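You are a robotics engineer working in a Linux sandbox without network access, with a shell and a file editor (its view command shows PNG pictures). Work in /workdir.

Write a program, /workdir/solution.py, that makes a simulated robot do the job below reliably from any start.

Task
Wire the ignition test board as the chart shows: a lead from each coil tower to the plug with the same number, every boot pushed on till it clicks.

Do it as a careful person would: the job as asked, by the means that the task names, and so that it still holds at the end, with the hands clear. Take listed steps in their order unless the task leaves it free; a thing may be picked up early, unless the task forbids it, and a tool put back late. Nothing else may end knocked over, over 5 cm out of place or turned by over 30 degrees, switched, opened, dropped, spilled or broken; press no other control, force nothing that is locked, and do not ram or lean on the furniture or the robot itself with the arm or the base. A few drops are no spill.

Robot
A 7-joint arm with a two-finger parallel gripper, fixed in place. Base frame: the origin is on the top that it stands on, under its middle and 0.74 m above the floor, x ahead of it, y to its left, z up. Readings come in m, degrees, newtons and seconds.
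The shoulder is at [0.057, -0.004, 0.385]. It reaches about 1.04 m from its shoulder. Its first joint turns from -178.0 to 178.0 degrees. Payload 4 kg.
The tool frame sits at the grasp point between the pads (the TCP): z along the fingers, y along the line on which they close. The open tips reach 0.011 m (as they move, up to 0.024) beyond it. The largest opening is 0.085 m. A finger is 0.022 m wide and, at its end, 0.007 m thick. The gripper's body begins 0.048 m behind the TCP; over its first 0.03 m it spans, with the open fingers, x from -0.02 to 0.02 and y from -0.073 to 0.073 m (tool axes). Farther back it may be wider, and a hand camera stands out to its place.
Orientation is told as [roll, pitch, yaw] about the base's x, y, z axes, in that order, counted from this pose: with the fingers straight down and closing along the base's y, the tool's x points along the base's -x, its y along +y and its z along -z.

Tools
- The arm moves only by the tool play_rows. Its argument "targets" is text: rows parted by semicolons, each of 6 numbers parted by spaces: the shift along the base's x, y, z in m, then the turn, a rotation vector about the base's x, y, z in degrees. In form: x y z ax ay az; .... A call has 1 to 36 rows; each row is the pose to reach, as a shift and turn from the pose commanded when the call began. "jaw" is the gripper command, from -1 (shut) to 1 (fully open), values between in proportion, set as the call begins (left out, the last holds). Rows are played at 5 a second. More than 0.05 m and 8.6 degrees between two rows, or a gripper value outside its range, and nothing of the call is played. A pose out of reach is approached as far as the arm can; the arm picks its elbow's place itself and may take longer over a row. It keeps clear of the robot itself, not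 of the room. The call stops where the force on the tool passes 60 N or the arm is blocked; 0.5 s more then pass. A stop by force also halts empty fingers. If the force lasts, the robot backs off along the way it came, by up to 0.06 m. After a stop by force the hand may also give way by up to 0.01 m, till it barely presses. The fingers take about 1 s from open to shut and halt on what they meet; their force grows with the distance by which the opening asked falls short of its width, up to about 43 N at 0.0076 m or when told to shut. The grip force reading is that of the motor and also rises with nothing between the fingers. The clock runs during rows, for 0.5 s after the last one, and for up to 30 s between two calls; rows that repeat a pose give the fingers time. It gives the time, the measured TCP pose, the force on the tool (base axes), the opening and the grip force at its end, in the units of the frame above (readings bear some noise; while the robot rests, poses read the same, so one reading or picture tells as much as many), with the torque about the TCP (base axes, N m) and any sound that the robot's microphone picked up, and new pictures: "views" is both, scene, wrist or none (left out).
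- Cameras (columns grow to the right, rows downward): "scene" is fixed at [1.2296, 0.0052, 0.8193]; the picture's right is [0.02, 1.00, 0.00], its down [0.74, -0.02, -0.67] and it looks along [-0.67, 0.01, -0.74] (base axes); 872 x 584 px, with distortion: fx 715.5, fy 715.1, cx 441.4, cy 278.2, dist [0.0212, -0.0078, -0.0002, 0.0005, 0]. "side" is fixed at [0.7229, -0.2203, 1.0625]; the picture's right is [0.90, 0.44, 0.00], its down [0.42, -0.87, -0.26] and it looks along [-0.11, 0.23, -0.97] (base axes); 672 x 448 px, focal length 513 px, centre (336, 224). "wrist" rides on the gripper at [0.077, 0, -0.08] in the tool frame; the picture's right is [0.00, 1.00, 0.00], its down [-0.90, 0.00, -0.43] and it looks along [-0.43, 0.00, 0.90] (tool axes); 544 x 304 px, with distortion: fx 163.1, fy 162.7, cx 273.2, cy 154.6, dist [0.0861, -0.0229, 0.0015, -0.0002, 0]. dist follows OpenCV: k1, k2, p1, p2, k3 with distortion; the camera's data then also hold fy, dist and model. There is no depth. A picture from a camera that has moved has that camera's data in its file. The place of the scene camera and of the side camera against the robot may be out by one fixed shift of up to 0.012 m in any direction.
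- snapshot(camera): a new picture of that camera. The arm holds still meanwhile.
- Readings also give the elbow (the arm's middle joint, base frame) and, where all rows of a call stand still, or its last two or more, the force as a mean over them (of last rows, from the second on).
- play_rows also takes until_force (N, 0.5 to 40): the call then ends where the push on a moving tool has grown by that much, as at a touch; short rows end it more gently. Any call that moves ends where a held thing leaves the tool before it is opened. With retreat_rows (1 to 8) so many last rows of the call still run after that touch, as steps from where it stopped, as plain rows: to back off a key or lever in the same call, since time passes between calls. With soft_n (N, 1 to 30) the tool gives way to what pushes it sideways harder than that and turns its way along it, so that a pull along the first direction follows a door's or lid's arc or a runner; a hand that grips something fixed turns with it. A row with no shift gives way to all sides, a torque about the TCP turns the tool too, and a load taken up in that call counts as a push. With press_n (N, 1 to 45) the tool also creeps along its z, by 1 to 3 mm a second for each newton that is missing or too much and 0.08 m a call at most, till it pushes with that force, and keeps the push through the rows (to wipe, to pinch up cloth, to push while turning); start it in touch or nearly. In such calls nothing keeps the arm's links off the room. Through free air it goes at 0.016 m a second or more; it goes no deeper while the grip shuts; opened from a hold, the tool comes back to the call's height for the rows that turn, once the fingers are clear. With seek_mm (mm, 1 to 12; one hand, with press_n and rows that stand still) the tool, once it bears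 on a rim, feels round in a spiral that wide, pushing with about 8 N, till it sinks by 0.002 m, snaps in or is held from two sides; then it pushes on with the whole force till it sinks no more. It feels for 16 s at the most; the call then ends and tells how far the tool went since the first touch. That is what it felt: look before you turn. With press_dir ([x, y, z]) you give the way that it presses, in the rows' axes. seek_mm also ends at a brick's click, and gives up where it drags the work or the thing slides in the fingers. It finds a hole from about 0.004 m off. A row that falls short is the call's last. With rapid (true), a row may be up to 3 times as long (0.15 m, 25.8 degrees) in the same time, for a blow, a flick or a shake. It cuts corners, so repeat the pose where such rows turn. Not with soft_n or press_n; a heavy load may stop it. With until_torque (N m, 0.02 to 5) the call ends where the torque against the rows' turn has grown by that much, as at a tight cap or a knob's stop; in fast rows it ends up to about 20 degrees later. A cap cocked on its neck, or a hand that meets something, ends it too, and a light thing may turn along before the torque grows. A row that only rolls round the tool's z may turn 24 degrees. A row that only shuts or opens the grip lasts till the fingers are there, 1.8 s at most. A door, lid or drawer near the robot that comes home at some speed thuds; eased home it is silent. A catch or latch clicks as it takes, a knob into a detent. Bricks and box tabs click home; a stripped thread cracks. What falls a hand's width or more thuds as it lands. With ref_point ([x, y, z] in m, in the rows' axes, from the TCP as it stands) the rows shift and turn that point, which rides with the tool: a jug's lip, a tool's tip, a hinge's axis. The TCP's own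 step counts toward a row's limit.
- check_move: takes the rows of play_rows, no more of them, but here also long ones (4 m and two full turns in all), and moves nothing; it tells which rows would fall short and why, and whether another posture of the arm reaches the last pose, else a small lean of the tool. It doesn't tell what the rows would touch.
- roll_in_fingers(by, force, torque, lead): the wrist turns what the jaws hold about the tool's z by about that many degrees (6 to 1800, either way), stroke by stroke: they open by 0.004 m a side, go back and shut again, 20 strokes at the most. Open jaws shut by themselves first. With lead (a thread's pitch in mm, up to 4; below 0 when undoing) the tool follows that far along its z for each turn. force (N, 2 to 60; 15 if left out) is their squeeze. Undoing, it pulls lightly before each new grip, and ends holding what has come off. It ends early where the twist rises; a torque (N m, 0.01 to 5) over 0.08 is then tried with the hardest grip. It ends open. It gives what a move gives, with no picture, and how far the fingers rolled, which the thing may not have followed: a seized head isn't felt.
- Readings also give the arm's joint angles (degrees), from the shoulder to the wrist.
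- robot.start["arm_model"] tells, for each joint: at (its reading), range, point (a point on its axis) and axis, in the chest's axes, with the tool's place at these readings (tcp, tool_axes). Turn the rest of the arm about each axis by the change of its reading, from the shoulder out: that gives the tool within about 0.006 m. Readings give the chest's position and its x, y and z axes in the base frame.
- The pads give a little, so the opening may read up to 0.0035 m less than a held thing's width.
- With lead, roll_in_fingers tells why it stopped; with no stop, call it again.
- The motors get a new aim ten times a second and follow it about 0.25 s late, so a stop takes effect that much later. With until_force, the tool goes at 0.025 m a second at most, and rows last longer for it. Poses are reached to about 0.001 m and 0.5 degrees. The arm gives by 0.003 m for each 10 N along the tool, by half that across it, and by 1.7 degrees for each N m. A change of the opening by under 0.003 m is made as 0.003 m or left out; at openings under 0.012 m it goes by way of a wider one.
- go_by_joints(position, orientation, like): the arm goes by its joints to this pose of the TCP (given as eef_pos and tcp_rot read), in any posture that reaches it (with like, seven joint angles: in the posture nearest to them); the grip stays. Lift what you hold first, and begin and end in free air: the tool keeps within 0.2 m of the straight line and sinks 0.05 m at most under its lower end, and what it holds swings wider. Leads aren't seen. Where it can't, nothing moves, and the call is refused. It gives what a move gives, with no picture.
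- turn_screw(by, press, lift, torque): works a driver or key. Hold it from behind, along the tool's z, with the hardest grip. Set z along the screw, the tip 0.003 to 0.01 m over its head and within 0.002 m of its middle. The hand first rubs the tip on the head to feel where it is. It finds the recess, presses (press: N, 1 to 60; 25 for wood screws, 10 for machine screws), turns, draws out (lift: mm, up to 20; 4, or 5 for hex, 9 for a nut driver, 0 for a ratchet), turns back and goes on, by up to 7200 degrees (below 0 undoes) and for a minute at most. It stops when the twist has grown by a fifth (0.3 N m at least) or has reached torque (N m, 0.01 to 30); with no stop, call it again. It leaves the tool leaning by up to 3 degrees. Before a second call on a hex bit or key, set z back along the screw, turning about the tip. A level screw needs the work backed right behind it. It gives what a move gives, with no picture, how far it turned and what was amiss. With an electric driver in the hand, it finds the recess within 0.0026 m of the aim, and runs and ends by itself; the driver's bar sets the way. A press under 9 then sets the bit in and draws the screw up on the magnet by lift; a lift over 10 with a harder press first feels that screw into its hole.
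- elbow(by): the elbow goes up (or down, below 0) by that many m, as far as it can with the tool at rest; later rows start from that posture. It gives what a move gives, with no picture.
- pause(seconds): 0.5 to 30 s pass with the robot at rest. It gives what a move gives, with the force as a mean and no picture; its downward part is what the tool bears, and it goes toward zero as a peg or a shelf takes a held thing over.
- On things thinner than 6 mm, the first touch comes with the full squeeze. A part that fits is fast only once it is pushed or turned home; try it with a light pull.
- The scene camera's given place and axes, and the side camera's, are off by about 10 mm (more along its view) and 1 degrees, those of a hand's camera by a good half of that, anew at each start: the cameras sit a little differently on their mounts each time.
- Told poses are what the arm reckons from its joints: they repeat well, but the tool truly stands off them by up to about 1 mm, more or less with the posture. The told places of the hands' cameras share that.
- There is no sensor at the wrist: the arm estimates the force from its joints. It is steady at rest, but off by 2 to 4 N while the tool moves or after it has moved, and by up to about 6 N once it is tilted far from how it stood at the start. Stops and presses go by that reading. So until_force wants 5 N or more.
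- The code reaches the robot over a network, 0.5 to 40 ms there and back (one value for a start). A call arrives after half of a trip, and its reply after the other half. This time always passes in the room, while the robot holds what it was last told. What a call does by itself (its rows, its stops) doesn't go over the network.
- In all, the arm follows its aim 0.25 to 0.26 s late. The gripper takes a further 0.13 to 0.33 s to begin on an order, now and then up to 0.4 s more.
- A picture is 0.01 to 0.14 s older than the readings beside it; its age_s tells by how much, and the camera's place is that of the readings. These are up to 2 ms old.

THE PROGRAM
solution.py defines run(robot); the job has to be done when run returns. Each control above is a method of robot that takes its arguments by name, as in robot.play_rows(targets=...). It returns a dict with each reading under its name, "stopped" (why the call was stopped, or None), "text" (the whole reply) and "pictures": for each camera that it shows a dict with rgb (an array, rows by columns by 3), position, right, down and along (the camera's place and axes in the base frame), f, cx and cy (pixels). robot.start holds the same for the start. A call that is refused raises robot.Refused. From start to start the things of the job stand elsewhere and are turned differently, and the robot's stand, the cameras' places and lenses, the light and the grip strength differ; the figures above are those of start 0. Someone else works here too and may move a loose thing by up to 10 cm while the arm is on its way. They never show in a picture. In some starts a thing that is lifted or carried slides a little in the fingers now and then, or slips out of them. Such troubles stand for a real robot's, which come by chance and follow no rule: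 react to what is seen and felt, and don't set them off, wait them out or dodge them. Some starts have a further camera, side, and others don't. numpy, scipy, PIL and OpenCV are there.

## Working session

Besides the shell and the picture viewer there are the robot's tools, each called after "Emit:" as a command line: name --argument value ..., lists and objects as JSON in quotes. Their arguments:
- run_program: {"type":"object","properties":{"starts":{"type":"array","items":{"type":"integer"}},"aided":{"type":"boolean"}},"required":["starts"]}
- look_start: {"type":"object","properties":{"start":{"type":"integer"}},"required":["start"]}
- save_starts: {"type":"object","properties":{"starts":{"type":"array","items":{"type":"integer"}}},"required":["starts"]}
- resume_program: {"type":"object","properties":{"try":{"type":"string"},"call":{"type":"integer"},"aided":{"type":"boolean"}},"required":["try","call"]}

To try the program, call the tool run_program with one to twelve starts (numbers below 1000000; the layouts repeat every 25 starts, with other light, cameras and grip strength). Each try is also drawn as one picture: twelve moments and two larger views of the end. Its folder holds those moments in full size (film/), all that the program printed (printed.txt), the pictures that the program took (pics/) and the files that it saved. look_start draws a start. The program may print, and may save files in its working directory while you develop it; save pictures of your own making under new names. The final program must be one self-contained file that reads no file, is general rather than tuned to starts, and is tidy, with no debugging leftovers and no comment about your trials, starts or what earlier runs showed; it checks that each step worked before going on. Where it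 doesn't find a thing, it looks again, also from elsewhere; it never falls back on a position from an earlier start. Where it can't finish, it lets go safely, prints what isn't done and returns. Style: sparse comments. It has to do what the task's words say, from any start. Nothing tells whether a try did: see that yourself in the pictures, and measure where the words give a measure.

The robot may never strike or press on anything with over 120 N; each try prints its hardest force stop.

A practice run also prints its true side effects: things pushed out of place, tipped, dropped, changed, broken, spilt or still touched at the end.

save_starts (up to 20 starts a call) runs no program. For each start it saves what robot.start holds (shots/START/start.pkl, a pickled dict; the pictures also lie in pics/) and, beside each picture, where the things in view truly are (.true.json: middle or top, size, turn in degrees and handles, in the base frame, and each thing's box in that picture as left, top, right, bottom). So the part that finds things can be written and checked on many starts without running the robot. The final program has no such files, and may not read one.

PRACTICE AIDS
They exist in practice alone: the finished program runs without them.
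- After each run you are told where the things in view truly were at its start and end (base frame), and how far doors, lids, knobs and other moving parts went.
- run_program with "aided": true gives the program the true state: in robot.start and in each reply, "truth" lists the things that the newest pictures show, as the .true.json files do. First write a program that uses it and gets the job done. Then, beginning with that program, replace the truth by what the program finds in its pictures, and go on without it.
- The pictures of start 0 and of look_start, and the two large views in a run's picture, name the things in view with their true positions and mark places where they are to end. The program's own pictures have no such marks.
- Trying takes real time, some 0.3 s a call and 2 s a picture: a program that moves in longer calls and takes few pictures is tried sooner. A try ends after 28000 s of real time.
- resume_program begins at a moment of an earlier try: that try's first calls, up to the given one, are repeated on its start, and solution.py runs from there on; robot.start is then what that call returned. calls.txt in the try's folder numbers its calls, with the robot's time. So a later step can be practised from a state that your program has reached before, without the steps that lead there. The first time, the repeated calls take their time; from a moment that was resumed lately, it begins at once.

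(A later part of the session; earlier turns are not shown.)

```bash
cd /workdir && cat src/5_world.py && cat dev/hooks.py && cat build.sh dev/show.sh dev/calls.sh
```

```text
def box_distance(points, box, bottom=-1.0):
    x0, x1, y0, y1, top = box
    low, high = np.array([x0, y0, bottom]), np.array([x1, y1, top])
    out = np.maximum(low - points, points - high)
    return norm(over(out)) + np.minimum(out.max(-1), 0)


def post_distance(points, centre, radius, top):
    aside = np.hypot(points[..., 0] - centre[0], points[..., 1] - centre[1]) - radius
    above = points[..., 2] - top
    return np.hypot(over(aside), over(above)) + np.minimum(np.maximum(aside, above), 0)


def segment_distance(points, a, b):
    share = np.clip(dot(points - a, b - a) / dot(b - a, b - a), 0, 1)
    return norm(points - a - share[..., None] * (b - a))


def blocks_distance(local):
    return np.min([box_distance(local, box) for box in (RAIL, COIL, COIL_EARS, BLOCK)], axis=0)


class World:
    """What is known of the bench: the board, the chart, the boots and the cables."""

    def __init__(self, board, shoulder):
        self.board, self.shoulder = board, shoulder
        self.chart = None
        self.loose, self.seated = [], {}
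        self.lines, self.partner = {}, {}
        self.set_cloud(np.zeros((0, 3)))

    @property
    def near(self):
        """The way along the board toward the robot's side."""
        return self.board.R[:, 0] * np.sign(self.board.to_local(self.shoulder)[0])

    @property
    def back(self):
        return self.board.R[:, 1]

    def set_cloud(self, points):
        self.cloud, self.cable, self.arches = points, cKDTree(points), cKDTree(points[points[:, 2] > 0.06])

    def update(self, sights):
        """Replaces what was known of the part of the bench that these pictures show."""
        evidence, count = cable_evidence(sights, self.cloud)
        fresh = cable_cloud(sights, self)
        stays = (count < 2.2) | (evidence > 0.45)
        if len(fresh):
            stays &= cKDTree(fresh).query(self.cloud)[0] > 0.006
        self.set_cloud(np.vstack([self.cloud[stays], fresh]))
        seated = list(self.seated.values())
        found = distinct(filter(self.may_rest, find_boots(sights, fresh, self.loose)), seated)
        unseen = [b for b in self.loose if b.shown(sights) < 2.2 or b.evidence(sights) > 0.5]
        self.loose = found + distinct(unseen, seated + found)
        self.pair_up()
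        if any(b not in self.partner for b in seated):
            self.pair_up(distinct(filter(self.may_rest, dark_shapes(sights, self)), seated + self.loose))
        self.drop_ghosts()

    def may_rest(self, boot):
        """False for what would be inside the bench or the board, and for what is printed on the chart."""
        points = self.board.to_local([boot.mouth + 0.008 * abs(boot.axis[2]) ** 3 * UP, boot.middle, boot.tail])
        lowest = points[:, 2].min()
        return (min(lowest, blocks_distance(points).min()) > 0.002
                and self.room_distance(boot.middle) > (0.012 if lowest > 0.018 else 0))

    def pair_up(self, doubtful=()):
        """Gives each boot its cable's line and its partner; a doubtful boot counts if a fitted lead runs to it."""
        mates = {b: self.seated.get((OTHER[kind], number)) for (kind, number), b in self.seated.items()}
        self.lines, self.partner = {}, {}
        self.link(self.cable, {b: [mate] for b, mate in mates.items() if mate})
        taken = cKDTree(np.vstack([np.zeros((0, 3)), *(self.lines[b] for b in self.partner)]))
        unwired = self.loose + [b for b, mate in mates.items() if not mate]
        self.link(cKDTree(self.cloud[taken.query(self.cloud)[0] > 0.007]),
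                  {b: [other for other in (*unwired, *(doubtful if b in mates else ())) if other.kind != b.kind]
                   for b in unwired})
        self.loose += [b for b in doubtful if b in self.partner]

    def link(self, cable, candidates):
        links = []
        for boot, others in candidates.items():
            self.lines[boot], joined = trace(cable, boot, others)
            links += [(cost, boot, other, line) for other, (cost, line) in joined.items() if cost < 90]
        for _, boot, other, line in sorted(links, key=lambda link: link[0]):
            if boot not in self.partner and other not in self.partner:
                self.partner[boot], self.partner[other] = other, boot
                self.lines[boot], self.lines[other] = line, line[::-1]

    def drop_ghosts(self):
        """Forgets boots and points in the air that belong to no lead."""
        self.loose = [b for b in self.loose if b.middle[2] < 0.07 or b in self.partner]
        self.lines = {b: self.lines[b] for b in self.loose + list(self.seated.values())}
        traced = cKDTree(np.vstack([np.zeros((0, 3)), *self.lines.values()]))
        real = (self.cloud[:, 2] < 0.07) | (traced.query(self.cloud)[0] < 0.02)
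        for boot in self.seated.values():
            real |= norm(self.cloud - boot.tail - 0.06 * UP) < (0.17 if boot in self.partner else 0.28)
        self.set_cloud(self.cloud[real])

    def without(self, line, boots=()):
        """The same bench with a stretch of cable and some boots left out."""
        rest = copy.copy(self)
        rest.set_cloud(self.cloud[cKDTree(line).query(self.cloud)[0] > np.where(self.cloud[:, 2] > 0.03, 0.011, 0.0065)])
        rest.loose = [b for b in self.loose if b not in boots]
        return rest

    def lifted(self, boot):
        return self.without(self.lines[boot], [boot, self.partner.get(boot)])

    def covered(self, boot):
        """From 0 to 1, how surely another lead lies across this one."""
        own, most = self.lines[boot], 0
        for other, line in self.lines.items():
            offset = np.vstack([line, other.middle, other.mouth])[:, None] - own
            rises = offset[(norm(offset[..., :2]) < 0.01) & (np.abs(offset[..., 2]) < 0.03), 2]
            if other not in (boot, self.partner.get(boot)) and len(rises):
                most = max(most, ramp(rises.mean(), 0, 0.004))
        return most

    def is_far(self, boot):
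        return (boot.middle - self.board.origin) @ self.near < 0

    def expect_arch(self, a, b):
        """Adds the cable that should now stand between two points."""
        angle = np.linspace(0, np.pi, 40)[:, None]
        height = 0.85 * np.sqrt(max(CABLE_LENGTH ** 2 - dot(b - a, b - a), 0)) / 2
        arch = a + (b - a) * (1 - np.cos(angle)) / 2 + height * np.sin(angle) * UP
        self.set_cloud(np.vstack([self.cloud, arch]))

    def board_distance(self, points):
        local = self.board.to_local(points)
        distance = box_distance(local, PLATE[:4] + (0.08,))
        near = distance < 0.05
        p = local[near]
        parts = [box_distance(p, PLATE), blocks_distance(p)]
        nearest = np.column_stack([np.abs(np.abs(p[:, 0]) - 0.07), p[:, 1:]])
        parts += [post_distance(nearest, (0.035, PLUGS[0, 1]), *size) for size in ((0.0095, 0.046), (0.0053, 0.079))]
        parts += [post_distance(np.abs(p), TOWERS[1], *size) for size in ((0.0115, 0.057), (0.007, 0.078))]
        distance[near] = np.min(parts, axis=0)
        return distance

    def room_distance(self, points):
        """Distance from the chart, the uprights behind it and the robot's own stand."""
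        if self.chart is None:
            chart = box_distance(self.board.to_local(points), (-0.36, 0.36, 0.1, 0.5, 0.28))
        else:
            p = self.chart.to_local(points)
            face = p[..., 2] * np.sin(CHART_LEAN) - p[..., 1] * np.cos(CHART_LEAN)
            box = box_distance(p, (-CHART_HALF_WIDTH, CHART_HALF_WIDTH, 0, CHART_DEPTH, CHART_HEIGHT))
            chart = np.maximum(face, box) - 0.006
        wall = 0.34 - self.board.to_local(points)[..., 1]
        return np.min([chart, wall, box_distance(points, (-0.1, 0.125, -0.125, 0.21, 0.105), 0.06),
                       post_distance(points, (0, 0), 0.1, 0.07), post_distance(points, (0.06, 0), 0.055, 0.45),
                       post_distance(points, (-0.055, 0.17), 0.04, 2.0)], axis=0)

    def boot_distance(self, points):
        distance = np.ones(points.shape[:-1])
        low = points[..., 2] < 0.25
        p, nearest = points[low], distance[low]
        for boot in self.loose + list(self.seated.values()):
            near = np.abs(p - boot.middle).max(-1) < 0.13
            nearest[near] = np.minimum(nearest[near], boot.distance(p[near]))
        distance[low] = nearest
        return distance

    def gaps(self, points, radii):
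        """Gap between each sphere and the hard things."""
        return np.min([points[..., 2], self.board_distance(points), self.room_distance(points) - 0.004,
                       self.boot_distance(points)], axis=0) - radii

    def poking(self, points, radii):
        """How deep each set of spheres gets into the standing cables; below zero where it stays clear."""
        return (radii + CABLE_RADIUS - self.arches.query(points, distance_upper_bound=0.08)[0]).max(-1)

    def link_room(self, kin, q):
        return self.gaps(kin.link_points(q), kin.LINK_RADIUS).min(-1)

    def ground_cost(self, points):
        """How bad each point of the bench is as a place for a boot that is to be picked up again."""
        local = self.board.to_local(points)
        reach = norm((points - self.shoulder)[..., :2])
        room = np.min([blocks_distance(local * [1, 1, 0]), self.room_distance(points + 0.07 * UP) - 0.02,
                       self.boot_distance(points + 0.01 * UP) + 0.01], axis=0)
        cost = 20 * over(0.25 - reach) + 30 * over(reach - 0.58) + 70 * over(0.055 - room)
        cost += 15 * over(-0.15 - local[..., 1]) + 25 * over(0.025 - self.cable.query(points)[0])
        on_bench = (local[..., 1] > -0.185) & (np.abs(local[..., 0]) < 0.52)
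        return np.where(on_bench & (room > 0.02) & (reach < 0.68), cost, np.inf)


def brushing(points, radii, cable, margin):
    """How badly each set of spheres gets into the cables."""
    depth = margin + radii + CABLE_RADIUS - cable.query(points, distance_upper_bound=np.max(radii) + 0.01 + margin)[0]
    depth = np.clip(depth, 0, margin + 0.025)
    return (depth + 25 * over(depth - margin) ** 2).sum(-1)


def cutting(world, points, radii):
    """How far a way goes into the standing cables, beyond what its two ends make necessary."""
    depth = world.poking(points, radii)
    gone = np.r_[0, np.cumsum(norm(np.diff(points, axis=0)).max(-1))]
    allowed = np.maximum(depth[0] - 0.4 * gone, depth[-1] - 0.4 * (gone[-1] - gone))
    return over(depth - np.maximum(allowed, -0.012)).max()


def arm_spheres(kin, q, spheres):
    points = np.concatenate([spheres_at(spheres, *kin.forward(q)[:2]), kin.link_points(q)], -2)
    return points, np.r_[spheres[:, 3], np.full(points.shape[-2] - len(spheres), kin.LINK_RADIUS)]


def along(world, kin, q, stations, R, spheres, least):
    """From each posture, the postures through a row of tool positions, and their cost; infinite where blocked."""
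    postures, cost = [], 0
    for position in stations:
        q, error = kin.follow(q, position, R, 6)
        points, radii = arm_spheres(kin, q, spheres)
        free = (error < 0.002) & (world.gaps(points, radii).min(-1) > least)
        cost = cost + np.where(free, kin.strain(q) / len(stations), np.inf)
        cost = cost + 6 * brushing(points, radii, world.cable, 0.008) + 100 * over(world.poking(points, radii) + 0.006)
        postures.append(q)
    return np.stack(postures, -2), cost


def best_way(world, kin, start, goal, spheres, heights, hazard=None):
    """The cost and the postures of the best of a family of ways between two postures."""
    share = np.linspace(0, 1, 25)
    lifts = ramp(np.minimum(share, 1 - share), 0, 0.22)[:, None]
    seeds, places = [], []
    for progress in (share[:, None], ramp(share, 0.14, 0.86)[:, None]):
        line = start + progress * (goal - start)
        curved, axes = kin.forward(line)[:2]
        asides = [0, -0.1 * axes[..., 2], *(0.1 * heading(world.board.yaw + np.arange(8) * np.pi / 4))]
        for base, aside, height in itertools.product((curved, curved[0] + progress * (curved[-1] - curved[0])),
                                                     asides, heights):
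            seeds.append(line)
            places.append(base + lifts * (aside + over(height - (base + aside)[:, 2:]) * UP))
    seeds, places = np.array(seeds), np.array(places)
    axes = kin.forward(seeds)[1]
    q, error = kin.follow(seeds, places, axes, 5)
    jumps = np.abs(np.diff(q, axis=1)).max((1, 2))
    good = (error.max(1) < 0.004) & (jumps < 0.25 + np.abs(goal - start).max() / 10)
    q, places, axes = q[good], places[good], axes[good]
    costs = norm(np.diff(places, axis=1)).sum(1) + 2 * np.minimum(kin.strain(q), 3).mean(1)
    if hazard:
        costs += hazard(places, axes)
    best = np.inf, None
    ends = np.linspace(0, 1, 2 * len(share) - 1)
    for i in np.argsort(costs):
        if costs[i] > best[0] - 0.15:
            break
        way = np.vstack([np.stack([q[i, :-1], (q[i, :-1] + q[i, 1:]) / 2], 1).reshape(-1, 7), goal])
        points, radii = arm_spheres(kin, way, spheres)
        cost = costs[i] + 5 * brushing(points, radii, world.cable, 0.015).sum() + 600 * cutting(world, points, radii)
        if cost < best[0]:
            gap = world.gaps(points, radii).min(-1)
            allowed = np.minimum(gap[0] + 0.08 * ends, gap[-1] + 0.08 * ends[::-1]) - 0.003
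            cost += 3 * over(np.minimum(allowed, 0.04) - gap).sum()
            if cost < best[0] and np.all(gap >= np.minimum(allowed, 0.015)):
                best = cost, way
    return best


def free_way(world, arm, goal):
    return best_way(world, arm.kin, arm.q, goal, hand_spheres(arm.opening), (0, 0.17, 0.25, 0.33, 0.4, 0.48))


def viewpoints(world, arm, random, patch, earlier, rolled, keep_out):
    """Postures from which the hand camera sees a patch (centre, radius, distance, facing) unlike the earlier ones."""
    centre, radius, distance, facing = patch
    count, kin = 3000, arm.kin
    plane = frame(facing, world.board.R[:, 0])
    targets = centre + radius * np.vstack([np.zeros(3), heading(np.arange(6) * np.pi / 3)]) @ plane.T
    slant = np.radians(65) * np.sqrt(random.random((count, 1)))
    away = (np.sin(slant) * heading(random.uniform(0, 2 * np.pi, count)) + np.cos(slant) * UP) @ plane.T
    stretch = random.uniform(0.85, 1.6, count)
    eyes = centre + away * distance * stretch[:, None]
    camera = frame(-away + random.normal(0, 0.3, (count, 3)), heading(random.uniform(0, 2 * np.pi, count)))
    camera[::2] = turn(random.normal(0, 0.25, (count // 2, 3))) @ arm.R @ CAMERA_AXES
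    local = (targets - eyes[:, None]) @ camera
    x, y = np.moveaxis(local[..., :2] / np.maximum(local[..., 2:], 1e-3), -1, 0)
    shown = (np.abs(x) < 1.3) & (y > -0.8) & (y < np.where(np.abs(x) < 0.25, 0.5, 0.18))
    rays = targets + np.linspace(0.15, 0.9, 8)[:, None, None, None] * (eyes[:, None] - targets)
    shown &= np.all(world.room_distance(rays) > np.minimum(world.room_distance(targets), 0.005), axis=0)
    axes = camera @ CAMERA_AXES.T
    positions = eyes - axes @ CAMERA_AT
    cost = 5 * (1 - shown.mean(1)) + 3 * stretch + 0.8 * slant[:, 0] ** 2
    cost += np.maximum(0.8 * norm(rotvec_of(axes @ arm.R.T)), 2.5 * norm(positions - arm.position))
    for view in earlier:
        cost += 6 * np.exp(-(norm(away - unit(view.position - centre)) / 0.38) ** 2)
        cost += rolled * np.exp(-(norm(camera[..., 0] - view.R[:, 0]) / 0.6) ** 2)
    keep = shown[:, 0] & (shown.mean(1) > 0.5)
    q, strain = kin.postures(positions[keep], axes[keep])
    cost = np.where(strain < 1.2, cost[keep, None] + strain + 0.3 * norm(q - arm.q), np.inf)
    q, cost = q[np.arange(len(q)), cost.argmin(1)], cost.min(1, initial=np.inf)
    order = np.argsort(cost)[:np.isfinite(cost).sum()]
    for first in range(0, len(order), 100):
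        batch = q[order[first:first + 100]]
        points, radii = arm_spheres(kin, batch, hand_spheres(FULL_OPENING))
        free = (world.gaps(points, radii).min(-1) > 0.04) & (brushing(points, radii, world.cable, 0.03) == 0)
        if keep_out:
            free &= (box_distance(world.board.to_local(points), keep_out) - radii).min(-1) > 0
        yield from batch[free]
import pickle, time, sys, traceback
np.set_printoptions(precision=2,suppress=True,linewidth=200)
LOG=open('log.txt','w'); CAP=2200
def say(*a): print(*a,file=LOG,flush=True)
class Proxy:
    def __init__(s,r): s.r=r; s.start=r.start; s.Refused=r.Refused; s.n=0; s.last=None; s.clock=0; s.log=open('replies.txt','w'); s.joints=0
    def __getattr__(s,name):
        f=getattr(s.r,name)
        def g(**k):
            s.n+=1; s.joints+=name=='go_by_joints'
            try: out=f(**k)
            except s.Refused as e: say('REFUSED',s.n,name,str(e)[:150]); raise
            s.last=out; s.clock=out.get('clock',s.clock)
            for p in out.get('pictures',{}).values(): p['truth']=out.get('truth')
            kk={a:(b if a!='targets' else len(b.split(';'))) for a,b in k.items()} if name!='go_by_joints' else ''
            s.log.write(f"#{s.n} {name} {kk}\n{out['text']}\n"); s.log.flush()
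            heard=[l[7:] for l in out['text'].splitlines() if l.startswith('heard')]
            heard+=[l for l in out['text'].splitlines() if 'leant' in l]
            short=[l[l.find('(row')+5:][:45] for l in out['text'].splitlines() if 'out of reach' in l]
            F=np.array(out.get('contact_force',[0,0,0]))
            if 'seek_mm' in k and heard==['snap']: return out
            if out.get('stopped') or heard or short or norm(F)>12:
                say(f'   ! #{s.n}',name[:4],'seek' if 'seek_mm' in k else f"uf{k['until_force']}" if 'until_force' in k else '',str(out.get('stopped') or '').replace('stopped in ','').replace('the force on the tool','F')[:48],*heard,*short,cm(np.array(out['eef_pos'])),F.round().astype(int),out.get('grip_width'))
            return out
        return g
T0=time.time(); LOOKS=[0]
def boot_rec(b): return (b.kind,b.mouth,b.axis,b.quality)
def world_rec(w):
    return dict(board=w.board.pose,shoulder=w.shoulder,chart=w.chart and w.chart.pose,loose=[boot_rec(b) for b in w.loose],seated={k:boot_rec(b) for k,b in w.seated.items()},cloud=w.cloud.copy())
def cm(p): return '['+' '.join(str(int(x)) for x in np.round((JOB.world.board.to_local(p) if JOB.world else p)*100))+']'
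def ang(v): return int(np.degrees(np.arctan2(*(v@JOB.world.board.R)[1::-1])))
def stamp(): return f'#{PROXY.n} t{PROXY.clock:.0f}'
_update=World.update
def update(w,sights,*a):
    before=world_rec(w); r=_update(w,sights,*a); LOOKS[0]+=1
    pickle.dump(dict(before=before,after=world_rec(w),pics=[s.picture for s in sights],error=JOB.error,q=JOB.arm.q,call=PROXY.n,seats=JOB.seats),open(f'look{LOOKS[0]:02d}.pkl','wb'))
    say(f' L{LOOKS[0]} {stamp()} n{len(sights)}:',' '.join(f"{b.kind[0]}{cm(b.middle)}{b.quality*10:.0f}{'S' if w.partner.get(b) in w.seated.values() else 'P' if b in w.partner else ''}" for b in w.loose))
    return r
World.update=update
_init=Job.__init__
def init(s,robot):
    global JOB,PROXY; JOB=s; s.world=None; PROXY=Proxy(robot); pickle.dump(robot.start,open('start.pkl','wb')); _init(s,PROXY)
Job.__init__=init
def wrap(owner,name,before=None,after=None):
    f=getattr(owner,name) if owner else globals()[name]
    def g(*a,**k):
        if before: before(*a)
        r=f(*a,**k)
        if after: after(r,*a)
        return r
    if owner: setattr(owner,name,g)
    else: globals()[name]=g
def spy(tag,grip=None,**extra):
    arm=JOB.arm; r=PROXY.play_rows(targets='0 0 0 0 0 0',views='both'); T=[x for x in r.get('truth') or [] if 'boot' in x['name']]
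    rec=dict(tag=tag,p=arm.position,R=arm.R,w=arm.opening,pics=r['pictures'],truth=r.get('truth'),error=JOB.error,board=JOB.world.board.pose,call=PROXY.n,**extra)
    if grip and T:
        rec['grip']=(grip.kind,grip.mouth,grip.axis,grip.bend)
        mid=arm.position+arm.R@(grip.mouth-BOOT_LENGTH[grip.kind]/2*grip.axis); t=min(T,key=lambda x:norm(x['centre']-mid))
        a=arm.R@grip.axis; y=arm.R[:,1]; n=np.cross(y,a); n*=np.sign(n@arm.R[:,2]); d=(t['centre']-mid)*1e3
        say(f"   spy #{PROXY.n} in hand {d@a:.0f} {d@y:.0f} {d@n:.0f} tilt {t['tilt']}")
    pickle.dump(rec,open(f'spy{PROXY.n:04d}.pkl','wb'))
def cap(s):
    if PROXY.clock>CAP: raise Unfinished('time cap')
def planned(name):
    def after(p,w,kin,b,*a):
        line=f'  {name} {b.kind[0]}{cm(b.middle)} {p.cost:.1f}'
        if p.grasp:
            P,R=kin.forward(p.way)[:2]; line+=f' at {cm(p.grasp.position)}'
            if p.choice:
                c=p.choice; line+=f' ({c.cost:.1f}) h{ang(-R[-1][:,2])} dip{np.degrees(np.arcsin(-R[-1][2,2])):.0f}'
                line+=f' s{ang(c.grip.hanging(R[-1]))} spot{cm(c.spot)}' if c.spot is not None else f' mid{cm(P[24])}'
            else: line+=f' mid{cm(P[24])} to{cm(P[-1])} way{ang(P[-1]-P[-4])}'
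        say(line)
    wrap(None,name,None,after)
for n in ('plan_fitting','plan_fetch','plan_drag','plan_shift'): planned(n)
wrap(Job,'next_step',cap)
wrap(Job,'start_lead',lambda s,n:say(f'START {n} {stamp()} sb{s.setbacks} mv{s.moves}'))
wrap(Job,'finish_lead',lambda s,f,k:say(f'FINISH {k[0]} {k[1]} {stamp()} sb{s.setbacks} mv{s.moves}'))
wrap(Job,'take',None,lambda r,s,*a:r or say(f'  take FAILED {stamp()} w{s.arm.opening}'))
wrap(Job,'put_back',lambda s,*a:(say(f'  put_back {stamp()} w{s.arm.opening} at {cm(s.arm.position)}'),spy('put_back')))
wrap(Job,'push_on',lambda s,g,*a:spy('hover',g),lambda r,s,g,*a:r or (say(f'  push FAILED {stamp()}'),spy('failed',g)))
wrap(Job,'carry',None,lambda r,s,p,kind,b:r and kind=='cable' and spy('laid'))
wrap(Arm,'run',None,lambda r,s,w,way,*a:r or say(f'  run FAILED {stamp()} {cm(s.kin.forward(way[0])[0])}->{cm(s.kin.forward(way[-1])[0])} w{s.opening}'))
wrap(Job,'back_out',lambda s,*a:(say(f'  SNAG {stamp()}'),spy('snag')),lambda r,s,*a:(say(f'  backed out {stamp()} {cm(s.arm.position)}'),spy('out')))
wrap(Boot,'looks_off',None,lambda r,b,s:r and say(f'  looks off {b.kind}{cm(b.middle)} {b.evidence(s):.2f} {stamp()}'))
wrap(None,'free_way',None,lambda r,w,arm,g:r[0]>4 and np.isfinite(r[0]) and say(f'  way cost {r[0]:.1f} {cm(arm.position)}->{cm(arm.kin.forward(g)[0])} {stamp()}'))
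wrap(None,'read_numbers',None,lambda r,*a:say('numbers',r[0],f'{r[1]:.2f}'))
wrap(None,'find_chart',None,lambda r,*a:say('chart',cm(r[0].origin),f'{r[1]:.2f}'))
_main=run
def run(robot):
    try: _main(robot)
    except Exception: say(traceback.format_exc()); print(traceback.format_exc()[-300:])
    say('END',stamp(),f'real {time.time()-T0:.0f} cpu {time.process_time():.0f} joints {PROXY.joints}',' '.join(f'{k[0]}{n}' for k,n in sorted(JOB.world.seated)))
#!/bin/bash
cd /workdir
: > solution.py
first=1
for f in src/*.py "$@"; do
  [ $first = 1 ] || printf '\n\n' >> solution.py
  first=0
  cat $f >> solution.py
done
python3 -c "import ast;ast.parse(open('solution.py').read())"
#!/bin/bash
# show.sh RUN [first last]: log between two call numbers
awk -v a=${2:-0} -v b=${3:-99999} '{ if (match($0,/#[0-9]+/)) n=substr($0,RSTART+1,RLENGTH-1)+0; if (n>=a && n<=b) print }' /workdir/runs/$1/log.txt | sed -E 's/  +/ /g; s/plan_//' | cut -c1-${W:-150}
#!/bin/bash
# calls.sh RUN first last
awk -v a=$2 -v b=$3 '/^#[0-9]+ /{n=substr($1,2)+0; p=(n>=a&&n<=b)} p' /workdir/runs/$1/replies.txt | grep -E "^(#|eef|tcp_rot|contact|grip_w|heard|stopped)" | tr '\n' ' ' | sed 's/#/\n#/g' | sed -E "s/play_rows//; s/'targets': //; s/eef_pos: //; s/tcp_rot: //; s/contact_force: /F/; s/grip_width: /w/; s/'until_force': /uf/; s/'press_n.*'seek_mm': 7/seek/; s/, /,/g" | cut -c1-${W:-130}
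echo
```

```bash
cd /workdir && cat src/4_leads.py
```

```text
BOOT_RADIUS = {"grey": 0.0105, "black": 0.009}
BOOT_BARREL = {"grey": 0.032, "black": 0.055}
BOOT_LENGTH = {"grey": 0.048, "black": 0.075}
CABLE_LENGTH, CABLE_RADIUS = 0.468, 0.0035
OTHER = {"grey": "black", "black": "grey"}


def widest(image, size):
    return cv2.dilate(image, cv2.getStructuringElement(cv2.MORPH_ELLIPSE, (size, size)))


class Sight(View):
    """A hand camera picture with maps of what looks like cable and like boots."""

    def __init__(self, picture, error, board, opening=FULL_OPENING):
        super().__init__(picture, error)
        self.free = self.free_of_hand(opening)
        bench = grid(np.arange(-0.5, 0.5, 0.01), np.arange(-0.19, 0.08, 0.01), [0])
        uv, weight = self.sees(board.to_base(bench[np.abs(bench[:, 0]) > 0.18]))
        colour = self.log_colour(0.6)
        values = sample(colour, uv[weight > 0]) if (weight > 0).sum() > 30 else colour[::8, ::8].reshape(-1, 3)
        colour -= np.median(values[values[:, 1] >= np.median(values[:, 1])], axis=0)
        light = colour.mean(2)
        blue = colour[..., 2] - colour[..., :2].mean(2)
        smooth = cv2.GaussianBlur(blue, (0, 0), 0.7)
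        peak = widest(smooth, 7)
        thin = ramp(smooth - cv2.morphologyEx(smooth, cv2.MORPH_OPEN, np.ones((25, 25))), 0.1, 0.25)
        cable = ramp(smooth, 0.35, np.maximum(peak, 0.6)) * thin * ramp(light, -1.9, -1.6)
        middle = cv2.GaussianBlur(cable, (0, 0), 1.0) + cv2.GaussianBlur(cable, (0, 0), 2.5)
        self.ridge = (middle / np.maximum(widest(middle, 5), 0.5)) ** 3 * ramp(widest(cable, 5), 0.2, 0.7) * self.free
        black = ramp(light, -0.5, -0.95) * ramp(smooth, 0.5, 0.3)
        grey = ramp(light, -1.0, -0.6) * ramp(smooth, 0.02, 0.08) * ramp(smooth, 0.34, 0.22) * ramp(light, 0.45, 0.25)
        self.maps = np.dstack([light, blue, black, grey]).astype(np.float32)
        self.blots = black * ramp(cv2.morphologyEx(light, cv2.MORPH_BLACKHAT, np.ones((21, 21))), 0.2, 0.6)

    def free_of_hand(self, opening):
        R = frame(self.picture["along"], np.asarray(self.picture["right"], float)) @ CAMERA_AXES.T
        spheres = hand_spheres(opening)
        spheres = spheres[spheres[:, 2] > -0.075]
        around = unit(grid(*[(-1, 0, 1)] * 3))
        skin = spheres[:, None, :3] + around * (spheres[:, None, 3:] + 0.0015) - CAMERA_AT
        uv = self.project(skin @ R.T + self.picture["position"])[0]
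        free = np.ones(self.rgb.shape[:2], np.uint8)
        for i, j in zip(*np.nonzero(norm(spheres[:, None, :3] - spheres[:, :3]) < 0.028)):
            if i <= j and spheres[i, 1] * spheres[j, 1] >= 0:
                cv2.fillConvexPoly(free, cv2.convexHull(np.int32(np.vstack([uv[i], uv[j]]))), 0)
        return free.astype(np.float32)

    def sees(self, points):
        """Pixel positions, and a weight that is zero where a point is hidden and falls with its distance."""
        uv, seen = self.project(points)
        return uv, seen * (sample(self.free, uv) > 0.9) * ramp(norm(points - self.position), 0.6, 0.33)


def agreement(sights, maps, points):
    """The mean of some maps at each point, over the pictures that show it, and their number."""
    total = count = 0
    for sight, image in zip(sights, maps):
        uv, weight = sight.sees(points)
        total, count = total + sample(image, uv) * weight, count + weight
    return total / (count + 0.5), count


def cable_evidence(sights, points):
    return agreement(sights, [sight.ridge for sight in sights], points)


def cable_cloud(sights, world):
    """Points on the cables, found along the rays through each picture's cable pixels."""
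    found = [np.zeros((0, 3))]
    depths = 0.07 * 1.012 ** np.arange(170)
    for sight in sights:
        rows, columns = np.nonzero(sight.ridge > 0.8)
        if len(rows) == 0:
            continue
        points = sight.position + sight.rays(np.column_stack([columns, rows]))[:, None] * depths[:, None]
        local = world.board.to_local(points)
        possible = (local[..., 2] > np.where(local[..., 1] < -0.2, -0.12, -0.002)) & (local[..., 2] < 0.38)
        possible &= (np.abs(local[..., 0]) < np.where(local[..., 2] < 0.06, 0.62, 0.42)) & (local[..., 1] > -0.42)
        score = np.zeros(possible.shape)
        evidence, count = cable_evidence(sights, points[possible])
        score[possible] = evidence * (count > 2.2)
        points = points[np.arange(len(score)), score.argmax(1)][score.max(1) > 0.45]
        near = points[:, None] + unit(points - sight.position)[:, None] * np.linspace(-0.003, 0.003, 7)[:, None]
        evidence = cable_evidence(sights, near)[0]
        found.append(near[np.arange(len(near)), evidence.argmax(1)][evidence.max(1, initial=0) > 0.55])
    points = np.vstack(found)
    points = points[(world.board_distance(points) > 0) & (world.room_distance(points) > 0.002)]
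    _, cell, count = np.unique(np.round(points / 0.003), axis=0, return_inverse=True, return_counts=True)
    points = np.column_stack([np.bincount(cell.ravel(), points[:, i]) / count for i in range(3)])
    tree = cKDTree(points)
    return points[(tree.query_ball_point(points, 0.008, return_length=True) >= 4)
                  & (tree.query_ball_point(points, 0.02, return_length=True) >= 9)]


class Boot:
    def __init__(self, kind, mouth, axis, quality=1.0):
        self.kind, self.mouth, self.axis, self.quality = kind, mouth, axis, quality
        self.radius = BOOT_RADIUS[kind]
        self.tail = mouth - BOOT_LENGTH[kind] * axis
        self.middle = (mouth + self.tail) / 2

    def distance(self, points):
        ends = self.mouth - 0.6 * self.radius * self.axis, self.tail + 0.012 * self.axis
        return segment_distance(points, *ends) - self.radius

    def shown(self, sights):
        return cable_evidence(sights, np.array([self.mouth, self.tail]))[1].min()

    def evidence(self, sights):
        return boot_evidence(sights, self.kind, self.tail[None], self.axis[None])[0]

    def looks_off(self, sights):
        """Whether the pictures show that a seated boot is gone, or stands too high."""
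        if len(sights) < 3 or self.shown(sights) < 3:
            return False
        rises = np.array([-0.002, 0, 0.002, 0.007, 0.011, 0.015, 0.019, 0.023])[:, None]
        scores = boot_evidence(sights, self.kind, self.tail + rises * UP, np.tile(self.axis, (len(rises), 1)))
        return scores[:3].max() < max(0.3, scores[3:].max() + (0.05 if self.kind == "black" else 0.01))


def boot_evidence(sights, kind, tails, axes):
    """How well boots with these tails and axes fit the pictures, by their colour, outline and cable."""
    length, barrel, radius = BOOT_LENGTH[kind], BOOT_BARREL[kind], BOOT_RADIUS[kind]
    stations = np.r_[0.006, 0.011, np.linspace(length - barrel + 0.002, length - 0.003, 5)]
    radii = np.interp(stations, [0, length - barrel], [0.005, radius])[:, None]
    line = tails[:, None] + stations[:, None] * axes[:, None]
    mouths = tails + length * axes
    behind = tails[:, None] - np.array([0.003, 0.007, 0.012])[:, None] * axes[:, None]
    arc = np.radians([-40, 0, 40])[:, None]
    channel = 2 if kind == "black" else 3
    total = count = 0
    for sight in sights:
        ray = line[:, 3] - sight.position
        blur = 1.3 * norm(ray)[:, None, None] / sight.focal[0]
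        ray = unit(ray)
        side = unit(np.cross(axes, ray))
        onward = np.cross(ray, side)
        bulge = np.cross(side, axes)
        bulge *= np.where(dot(bulge, onward) < 0, -1, 1)[:, None]
        rim = mouths[:, None] + radius * (np.cos(arc) * bulge[:, None] + np.sin(arc) * side[:, None])
        outline = np.concatenate([line + radii * side[:, None], line - radii * side[:, None], rim], 1)
        outward = np.stack([side] * 7 + [-side] * 7 + [onward] * 3, 1)
        uv, weight = sight.sees(np.concatenate([outline - blur * outward, outline + blur * outward, line, behind], 1))
        values = sample(sight.maps, uv)
        inside, outside, core = values[:, :17], values[:, 17:34], values[:, 34:41]
        step = inside - outside
        lighter = np.maximum(-step[..., 0], 0) / 0.3 if kind == "black" else np.abs(step[..., 0]) / 0.5
        edge = np.hypot(lighter, step[..., 1] / (0.3 if kind == "black" else 0.12))
        edge = edge / (1 + edge) * (0.4 + 0.6 * inside[..., channel])
        joint = ramp(values[:, 41, 1] - core[:, 0, 1], 0, 0.6)
        score = (0.75 * edge[:, :14].mean(1) + 0.3 * edge[:, 14:].mean(1) + 0.25 * core[..., channel].mean(1)
                 + 0.1 * joint + 0.1 * sample(sight.ridge, uv[:, 41:]).mean(1) - 0.2 * ramp(core[:, :3, 1], 0.4, 0.7).mean(1))
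        weight = weight[:, 34:].min(1)
        total, count = total + score * weight, count + weight
    return total / (count + 0.3) * ramp(count, 1.0, 2.2)


def fit_boot(sights, kind, tail, axis, spread=1.0, rounds=12):
    random = np.random.default_rng(0)
    half = BOOT_LENGTH[kind] / 2
    best = np.r_[tail + half * axis, half * axis]
    scale = np.diag([0.003] * 3 + [0.004] * 3) * spread
    for _ in range(rounds):
        tries = np.vstack([best, best + random.normal(size=(90, 6)) @ scale])
        axes = unit(tries[:, 3:])
        tries[:, 3:] = half * axes
        score = boot_evidence(sights, kind, tries[:, :3] - tries[:, 3:], axes)
        elite = tries[np.argsort(-score)[:14]]
        scale = np.linalg.cholesky(0.6 * np.cov(elite.T) + 0.4 * scale.T @ scale + 1e-9 * np.eye(6)).T
        best = elite[:7].mean(0)
    axis = unit(best[3:])
    return Boot(kind, best[:3] + half * axis, axis, score.max())


def distinct(boots, taken=()):
    """The boots that don't overlap a surer one, or one of those taken."""
    kept = []
    for boot in sorted(boots, key=lambda b: -b.quality):
        if all(min(b.distance(boot.middle), boot.distance(b.middle)) > 0.005 for b in [*kept, *taken]):
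            kept.append(boot)
    return kept


def first_fits(sights, kind, tails, axes, count):
    """Rough fits from the likeliest of many tails and axes."""
    score, fits = boot_evidence(sights, kind, tails, axes), []
    while len(fits) < count and score.max(initial=0) > 0.2:
        i = score.argmax()
        fits.append(fit_boot(sights, kind, tails[i], axes[i], 1.3, 6))
        score[(norm(tails - tails[i]) < 0.012) & (axes @ axes[i] > 0.6)] = 0
    return fits


def confirmed(sights, fits):
    fits = [fit_boot(sights, b.kind, b.tail, b.axis, 0.5) for b in fits if b.quality > 0.42]
    return [b for b in fits if b.quality > 0.66]


def find_boots(sights, cloud, known):
    """The boots at the ends of the cables and at the places where some were before."""
    fits = [fit_boot(sights, b.kind, b.tail, b.axis, 1.0, 6) for b in known]
    if len(cloud) >= 10:
        tangents = np.array([np.linalg.eigh(np.cov(cloud[near].T))[1][:, 2]
                             for near in cKDTree(cloud).query(cloud, 9)[1]])
        axes = np.vstack([tangents, -tangents])
        for kind in BOOT_LENGTH:
            fits += first_fits(sights, kind, np.vstack([cloud, cloud]) + 0.002 * axes, axes, 12)
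    return confirmed(sights, fits)


def dark_shapes(sights, world):
    """What looks like a black boot, whether or not a cable is seen at it."""
    places = grid(np.arange(-0.4, 0.4, 0.008), np.arange(-0.24, 0.26, 0.008), np.arange(0.012, 0.11, 0.008))
    points = world.board.to_base(places)
    darkness, count = agreement(sights, [sight.blots for sight in sights], points)
    darkness *= count > 2.2
    points = points[np.argsort(-darkness)[:min(600, np.sum(darkness > 0.55))]]
    points = points[(world.board_distance(points) > 0.004) & (world.boot_distance(points) > 0.004)][:120]
    axes = np.vstack([np.sin(tilt) * heading(np.arange(n) * 2 * np.pi / n) - np.cos(tilt) * UP
                      for tilt, n in ((0, 1), (0.45, 6), (0.9, 11), (1.35, 14))])
    tails = (points[:, None] - BOOT_LENGTH["black"] / 2 * axes).reshape(-1, 3)
    return confirmed(sights, first_fits(sights, "black", tails, np.tile(axes, (len(points), 1)), 5))


def trace(cable, boot, others):
    """Follows the cable from a boot: the likeliest line, and for each other boot the likeliest line that ends there."""
    step, limit = 0.008, 0.0065
    bends = np.vstack([np.zeros(2)] + [size * heading(np.arange(n) * 2 * np.pi / n)[:, :2]
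                                       for size, n in ((0.14, 6), (0.3, 8), (0.5, 8))])
    lines, ways, costs = boot.tail[None, None], -boot.axis[None], np.zeros(1)
    joined, sure = {}, None
    for count in range(1, int(1.25 * CABLE_LENGTH / step)):
        across = frame(ways, np.array([0.37, 0.61, 0.7]))[..., :2]
        ways = unit(ways[:, None] + bends @ transposed(across))
        ends = lines[:, None, -1] + step * ways
        off = np.minimum(cable.query(ends, distance_upper_bound=limit)[0], limit)
        costs = (costs[:, None] + (off / 0.004) ** 2 + 5 * dot(bends, bends)).ravel()
        ends, ways = ends.reshape(-1, 3), ways.reshape(-1, 3)
        order = np.argsort(costs)[:1500]
        cells = np.round(np.hstack([ends[order] / 0.004, ways[order] / 0.4])) @ 1000.0 ** np.arange(-1, 2, 0.5)
        keep = order[np.sort(np.unique(cells, return_index=True)[1])[:160]]
        lines = np.concatenate([lines[keep // len(bends)], ends[keep, None]], 1)
        ways, costs = ways[keep], costs[keep]
        if count <= 8 or (costs[0] < 15 + 0.7 * count and count * step <= CABLE_LENGTH):
            sure = lines[0]
        for other in others:
            miss = norm(lines[:, -1] - other.tail)
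            total = costs + (miss / 0.005) ** 2 + 8 * (1 - ways @ other.axis)
            total += ((count * step - CABLE_LENGTH) / 0.02) ** 2
            i = total.argmin()
            if miss[i] < 0.012 and total[i] < joined.get(other, (np.inf,))[0]:
                joined[other] = total[i], lines[i]
    return sure, joined
```

```bash
cd /workdir && ls runs | tail -14 && W=150 dev/show.sh 029_start910 | tail -42
```

```text
028_start2
028_start7
029_start100
029_start1011
029_start1112
029_start1213
029_start201
029_start303
029_start404
029_start505
029_start606
029_start708
029_start809
029_start910
 fitting g[40 -8 1] 4.7 at [39 -8 3] (2.7) h146 dip45 s53 spot[24 10 0]
 ! #220 play uf7.0 8: joint 6 at its end (1 is at the shoulder); [-7 0 12] [1 4 1] 0.0325
 ! #221 play uf12 5: joint 6 at its end (1 is at the shoulder); [-7 0 13] [ 2 4 -2] 0.0328
 ! #222 play uf12 5: joint 6 at its end (1 is at the shoulder); [-7 0 15] [ 3 4 -1] 0.0325
 ! #223 play uf12 4: joint 6 at its end (1 is at the shoulder); [-7 0 16] [2 3 1] 0.0328
 ! #224 play uf12 5: joint 6 at its end (1 is at the shoulder); [-8 1 18] [ 2 2 -1] 0.0325
 ! #225 play uf12 4: joint 6 at its end (1 is at the shoulder); [-8 1 19] [ 2 3 -1] 0.0328
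 ! #226 play uf12 4: joint 6 at its end (1 is at the shoulder); [-8 1 21] [2 2 0] 0.0325
 ! #227 play uf12 4: joint 6 at its end (1 is at the shoulder); [-8 1 22] [ 2 2 -1] 0.0325
 ! #228 play uf12 3: joint 6 at its end (1 is at the shoulder); [-8 2 23] [2 3 1] 0.0325
 ! #229 play uf12 3: joint 6 at its end (1 is at the shoulder); [-8 2 24] [2 2 0] 0.0328
 ! #230 play uf12 3: joint 6 at its end (1 is at the shoulder); [-8 2 25] [ 1 2 -1] 0.0325
 ! #231 play uf12 3: joint 6 at its end (1 is at the shoulder); [-8 2 26] [2 2 0] 0.0325
 ! #232 play uf12 3: joint 6 at its end (1 is at the shoulder); [-8 2 26] [2 3 0] 0.0328
 ! #233 play uf12 3: joint 6 at its end (1 is at the shoulder); [-9 2 27] [2 2 0] 0.0325
 ! #234 play uf12 3: joint 6 at its end (1 is at the shoulder); [-9 3 28] [ 2 3 -1] 0.0328
FINISH black 2 #234 t414 sb0 mv0
Traceback (most recent call last):
 File "solution.py", line 1996, in run
 try: _main(robot)
 ~~~~~^^^^^^^
 File "solution.py", line 1900, in run
 job.wire()
 ~~~~~~~~^^
 File "solution.py", line 1886, in wire
 self.setbacks += not self.next_step()
 ~~~~~~~~~~~~~~^^
 File "solution.py", line 1953, in g
 r=f(*a,**k)
 File "solution.py", line 1878, in next_step
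 return self.finish_lead(seated[kind, number], (OTHER[kind], number))
 ~~~~~~~~~~~~~~~~^^^^^^^^^^^^^^^^^^^^^^^^^^^^^^^^^^^^^^^^^^^^^
 File "solution.py", line 1953, in g
 r=f(*a,**k)
 File "solution.py", line 1856, in finish_lead
 boot = self.find_free_end(fixed)
 File "solution.py", line 1849, in find_free_end
 end = world.lines[fixed][-1] * [1, 1, 0]
 ~~~~~~~~~~~^^^^^^^
KeyError: <<run_path>.Boot object at 0x7f3e225418d0>

END #234 t414 real 488 cpu 44 joints 18 b1 g1 g2
```

```bash
cd /workdir && awk '/^#[0-9]+ /{n=substr($1,2)+0; p=(n>=211&&n<=223)} p' runs/029_start910/replies.txt | grep -E "^(#|joint|stopped|eef)" | cut -c1-220; python3 - <<'E'
import pickle,numpy as np
s=pickle.load(open('/workdir/runs/029_start910/start.pkl','rb'))
print(s['arm_model']['range'])
E
```

```text
#211 go_by_joints 
eef_pos: [0.3523, -0.116, 0.3767]
joint angles: [-54.4, 29.6, -15.0, 91.5, -19.4, 96.3, -34.0]
#212 play_rows {'targets': 10}
eef_pos: [0.3898, -0.2335, 0.2292]
joint angles: [-55.7, 53.6, -10.5, 74.5, -13.7, 92.2, -27.0]
joints allow a turn about the tool's z of: [180.0, -260.0]
#213 play_rows {'targets': 9}
eef_pos: [0.5351, -0.2306, 0.1399]
joint angles: [-43.7, 74.2, -10.0, 43.2, -17.7, 98.4, -36.7]
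joints allow a turn about the tool's z of: [150.0, -240.0]
#214 play_rows {'targets': 1, 'views': 'both'}
eef_pos: [0.5349, -0.2305, 0.1396]
joint angles: [-43.7, 74.3, -10.0, 43.2, -17.7, 98.4, -36.7]
joints allow a turn about the tool's z of: [150.0, -240.0]
#215 play_rows {'targets': 1}
eef_pos: [0.5351, -0.2323, 0.1375]
joint angles: [-43.2, 73.2, -9.4, 44.7, -17.0, 96.6, -36.8]
joints allow a turn about the tool's z of: [150.0, -240.0]
#216 play_rows {'targets': 5, 'until_force': 12}
eef_pos: [0.5344, -0.233, 0.1173]
joint angles: [-43.4, 74.3, -9.2, 45.8, -17.0, 93.9, -35.9]
joints allow a turn about the tool's z of: [150.0, -240.0]
#217 play_rows {'targets': 3, 'press_n': 26, 'press_dir': [0, 0, -1], 'seek_mm': 7}
eef_pos: [0.5358, -0.2366, 0.0925]
joint angles: [-43.4, 86.2, -9.9, 27.5, -18.8, 107.6, -37.7]
joints allow a turn about the tool's z of: [140.0, -220.0]
stopped in row 3: it sank and bears again, or is held from two sides; the commanded pose is now the measured one
#218 play_rows {'targets': 1}
eef_pos: [0.5358, -0.2366, 0.0925]
joint angles: [-43.4, 86.2, -9.9, 27.5, -18.8, 107.6, -37.7]
joints allow a turn about the tool's z of: [140.0, -220.0]
#219 play_rows {'targets': 6, 'jaw': -0.22352941176470587}
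eef_pos: [0.5358, -0.2366, 0.0925]
joint angles: [-43.4, 86.2, -9.9, 27.5, -18.8, 107.6, -37.7]
joints allow a turn about the tool's z of: [140.0, -220.0]
#220 play_rows {'targets': 12, 'until_force': 7.0}
eef_pos: [0.5419, -0.2621, 0.115]
joint angles: [-44.7, 92.5, -32.6, 10.0, 1.6, 118.5, -43.8]
joints allow a turn about the tool's z of: [130.0, -220.0]
#221 play_rows {'targets': 12, 'until_force': 12}
eef_pos: [0.5414, -0.2654, 0.1324]
joint angles: [-45.3, 90.4, -32.7, 11.6, 1.3, 118.6, -44.1]
joints allow a turn about the tool's z of: [130.0, -220.0]
#222 play_rows {'targets': 12, 'until_force': 12}
eef_pos: [0.5407, -0.2683, 0.1496]
joint angles: [-46.4, 88.0, -32.9, 14.4, 0.8, 117.8, -44.8]
joints allow a turn about the tool's z of: [130.0, -220.0]
#223 play_rows {'targets': 12, 'until_force': 12}
eef_pos: [0.5404, -0.2705, 0.1631]
joint angles: [-46.4, 86.8, -32.8, 14.4, 0.7, 118.6, -45.4]
joints allow a turn about the tool's z of: [130.0, -220.0]
[[-175.0, 175.0], [-126.0, 126.0], [-175.0, 175.0], [2.0, 145.0], [-175.0, 175.0], [-117.0, 117.0], [-175.0, 175.0]]
```

```bash
cd /workdir && W=150 dev/show.sh 029_start1011 | head -70
```

```text
numbers (3, 1, 2, 4) 3.54
numbers (1, 2, 3, 4) 1.12
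chart [4 13 0] 0.68
 L1 #45 t59 n6: b[-30 -8 1]12P b[-38 9 1]11P g[-34 5 1]9P g[-26 -12 1]8P
START 4 #45 t59 sb0 mv0
 L2 #60 t79 n4: b[-30 -8 1]11P g[-26 -12 1]8P g[-34 5 1]7P b[-38 9 1]11P
 fitting g[-26 -12 1] 1.4 at [-26 -13 2] (0.8) h60 dip52 s165 spot[-23 2 0]
REFUSED 72 go_by_joints it found no way there; nothing moved
REFUSED 74 go_by_joints it found no way there; nothing moved
REFUSED 76 go_by_joints it found no way there; nothing moved
 L3 #100 t155 n6: b[-17 2 3]10S g[-34 5 2]7P b[-38 9 1]11P
FINISH black 4 #100 t155 sb0 mv0
 L4 #109 t170 n4: b[-38 9 1]11P b[-17 2 3]10S g[-33 5 2]8P
 fitting b[-17 2 3] 0.5 at [-17 0 4] (0.3) h-143 dip45 mid[-4 -6 17]
 L5 #146 t239 n6: b[-38 9 1]11P g[-33 5 2]8P
START 3 #146 t239 sb0 mv0
 L6 #155 t253 n4: b[-38 9 1]11P g[-34 5 1]8P
 fitting g[-34 5 1] 1.5 at [-34 4 3] (1.2) h36 dip45 s141 spot[-27 3 0]
 L7 #193 t331 n6: b[-27 -1 3]11S
FINISH black 3 #193 t331 sb0 mv0
 L8 #201 t344 n4: b[-27 -1 3]11S
 fitting b[-27 -1 3] 0.5 at [-26 -2 4] (0.2) h-131 dip35 mid[-15 -15 22]
 L9 #234 t408 n6: 
START 2 #234 t408 sb0 mv0
 L10 #254 t443 n6: b[22 -2 1]11P b[30 7 1]11P g[28 -3 1]9P g[35 5 1]8P
 L11 #269 t467 n5: b[30 7 1]11P b[22 -2 1]9P g[36 5 1]8P g[28 -3 1]8P
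 fetch g[36 5 1] 4.7 at [33 -18 3] mid[1 -17 44] to[-45 -10 4] way-165
 L12 #307 t540 n6: b[-21 -15 1]10P g[-21 -12 1]9P b[22 -2 1]9P g[28 -3 1]8P
START 2 #307 t540 sb0 mv1
 L13 #317 t553 n4: b[-21 -15 1]10P g[-22 -11 1]7P b[22 -2 1]9P g[28 -3 1]8P
 fitting g[-22 -11 1] 3.0 at [-23 -11 3] (2.3) h-107 dip45 s147 spot[-24 5 0]
 ! #363 play [-36 3 17] [15 44 -4] 0.0688
 run FAILED #364 t646 [-24 -4 26]->[-37 3 17] w0.0853
 L14 #369 t653 n6: b[22 -2 1]9P g[28 -3 1]8P
 L15 #388 t681 n6: b[21 -3 1]9P g[28 -3 1]8P
FINISH black 2 #388 t681 sb0 mv0
 ! #389 play thud [-27 -24 11] [ 3 -2 2] 0.0853
 L16 #403 t706 n6: b[-15 -16 2]10 b[21 -3 1]9P g[28 -3 1]8P
 fitting b[-15 -16 2] 11.6 at [-14 -17 4] (9.3) h-119 dip15 mid[-12 -17 17]
 L17 #439 t786 n6: b[21 -3 1]9P g[28 -3 1]8P
START 1 #439 t786 sb0 mv0
 L18 #458 t823 n6: b[22 -3 1]11P g[26 -5 1]8P
 L19 #471 t849 n5: g[26 -5 1]8P b[22 -3 1]11P
 fetch g[26 -5 1] 4.3 at [23 -27 3] mid[-2 -15 55] to[-18 -10 4] way-13
 L20 #508 t926 n6: b[-41 -11 1]11P g[-41 -6 1]8P
START 1 #508 t926 sb0 mv1
 L21 #518 t940 n4: b[-42 -11 1]11P g[-41 -6 1]8P
 fitting g[-41 -6 1] 3.5 at [-40 -6 3] (1.4) h36 dip52 s141 spot[-23 3 0]
 way cost 7.8 [10 7 17]->[-22 -14 23] #539 t988
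 L22 #557 t1026 n6: b[-18 6 3]10S
FINISH black 1 #557 t1026 sb0 mv0
 L23 #565 t1039 n4: b[-18 6 3]10S
 fitting b[-18 6 3] 7.7 at [-19 5 4] (1.9) h-155 dip15 mid[-25 1 32]
 ! #585 play uf7.0 row 14: F changed by as much as was asked; the c [-17 -15 9] [2 3 5] 0.0288
 SNAG #585 t1083
 backed out #588 t1096 [-20 -10 29]
 L24 #604 t1121 n6: 
 L25 #616 t1137 n6: 
END #616 t1137 real 1355 cpu 120 joints 63 b1 b2 b3 b4 g1 g2 g3 g4
```

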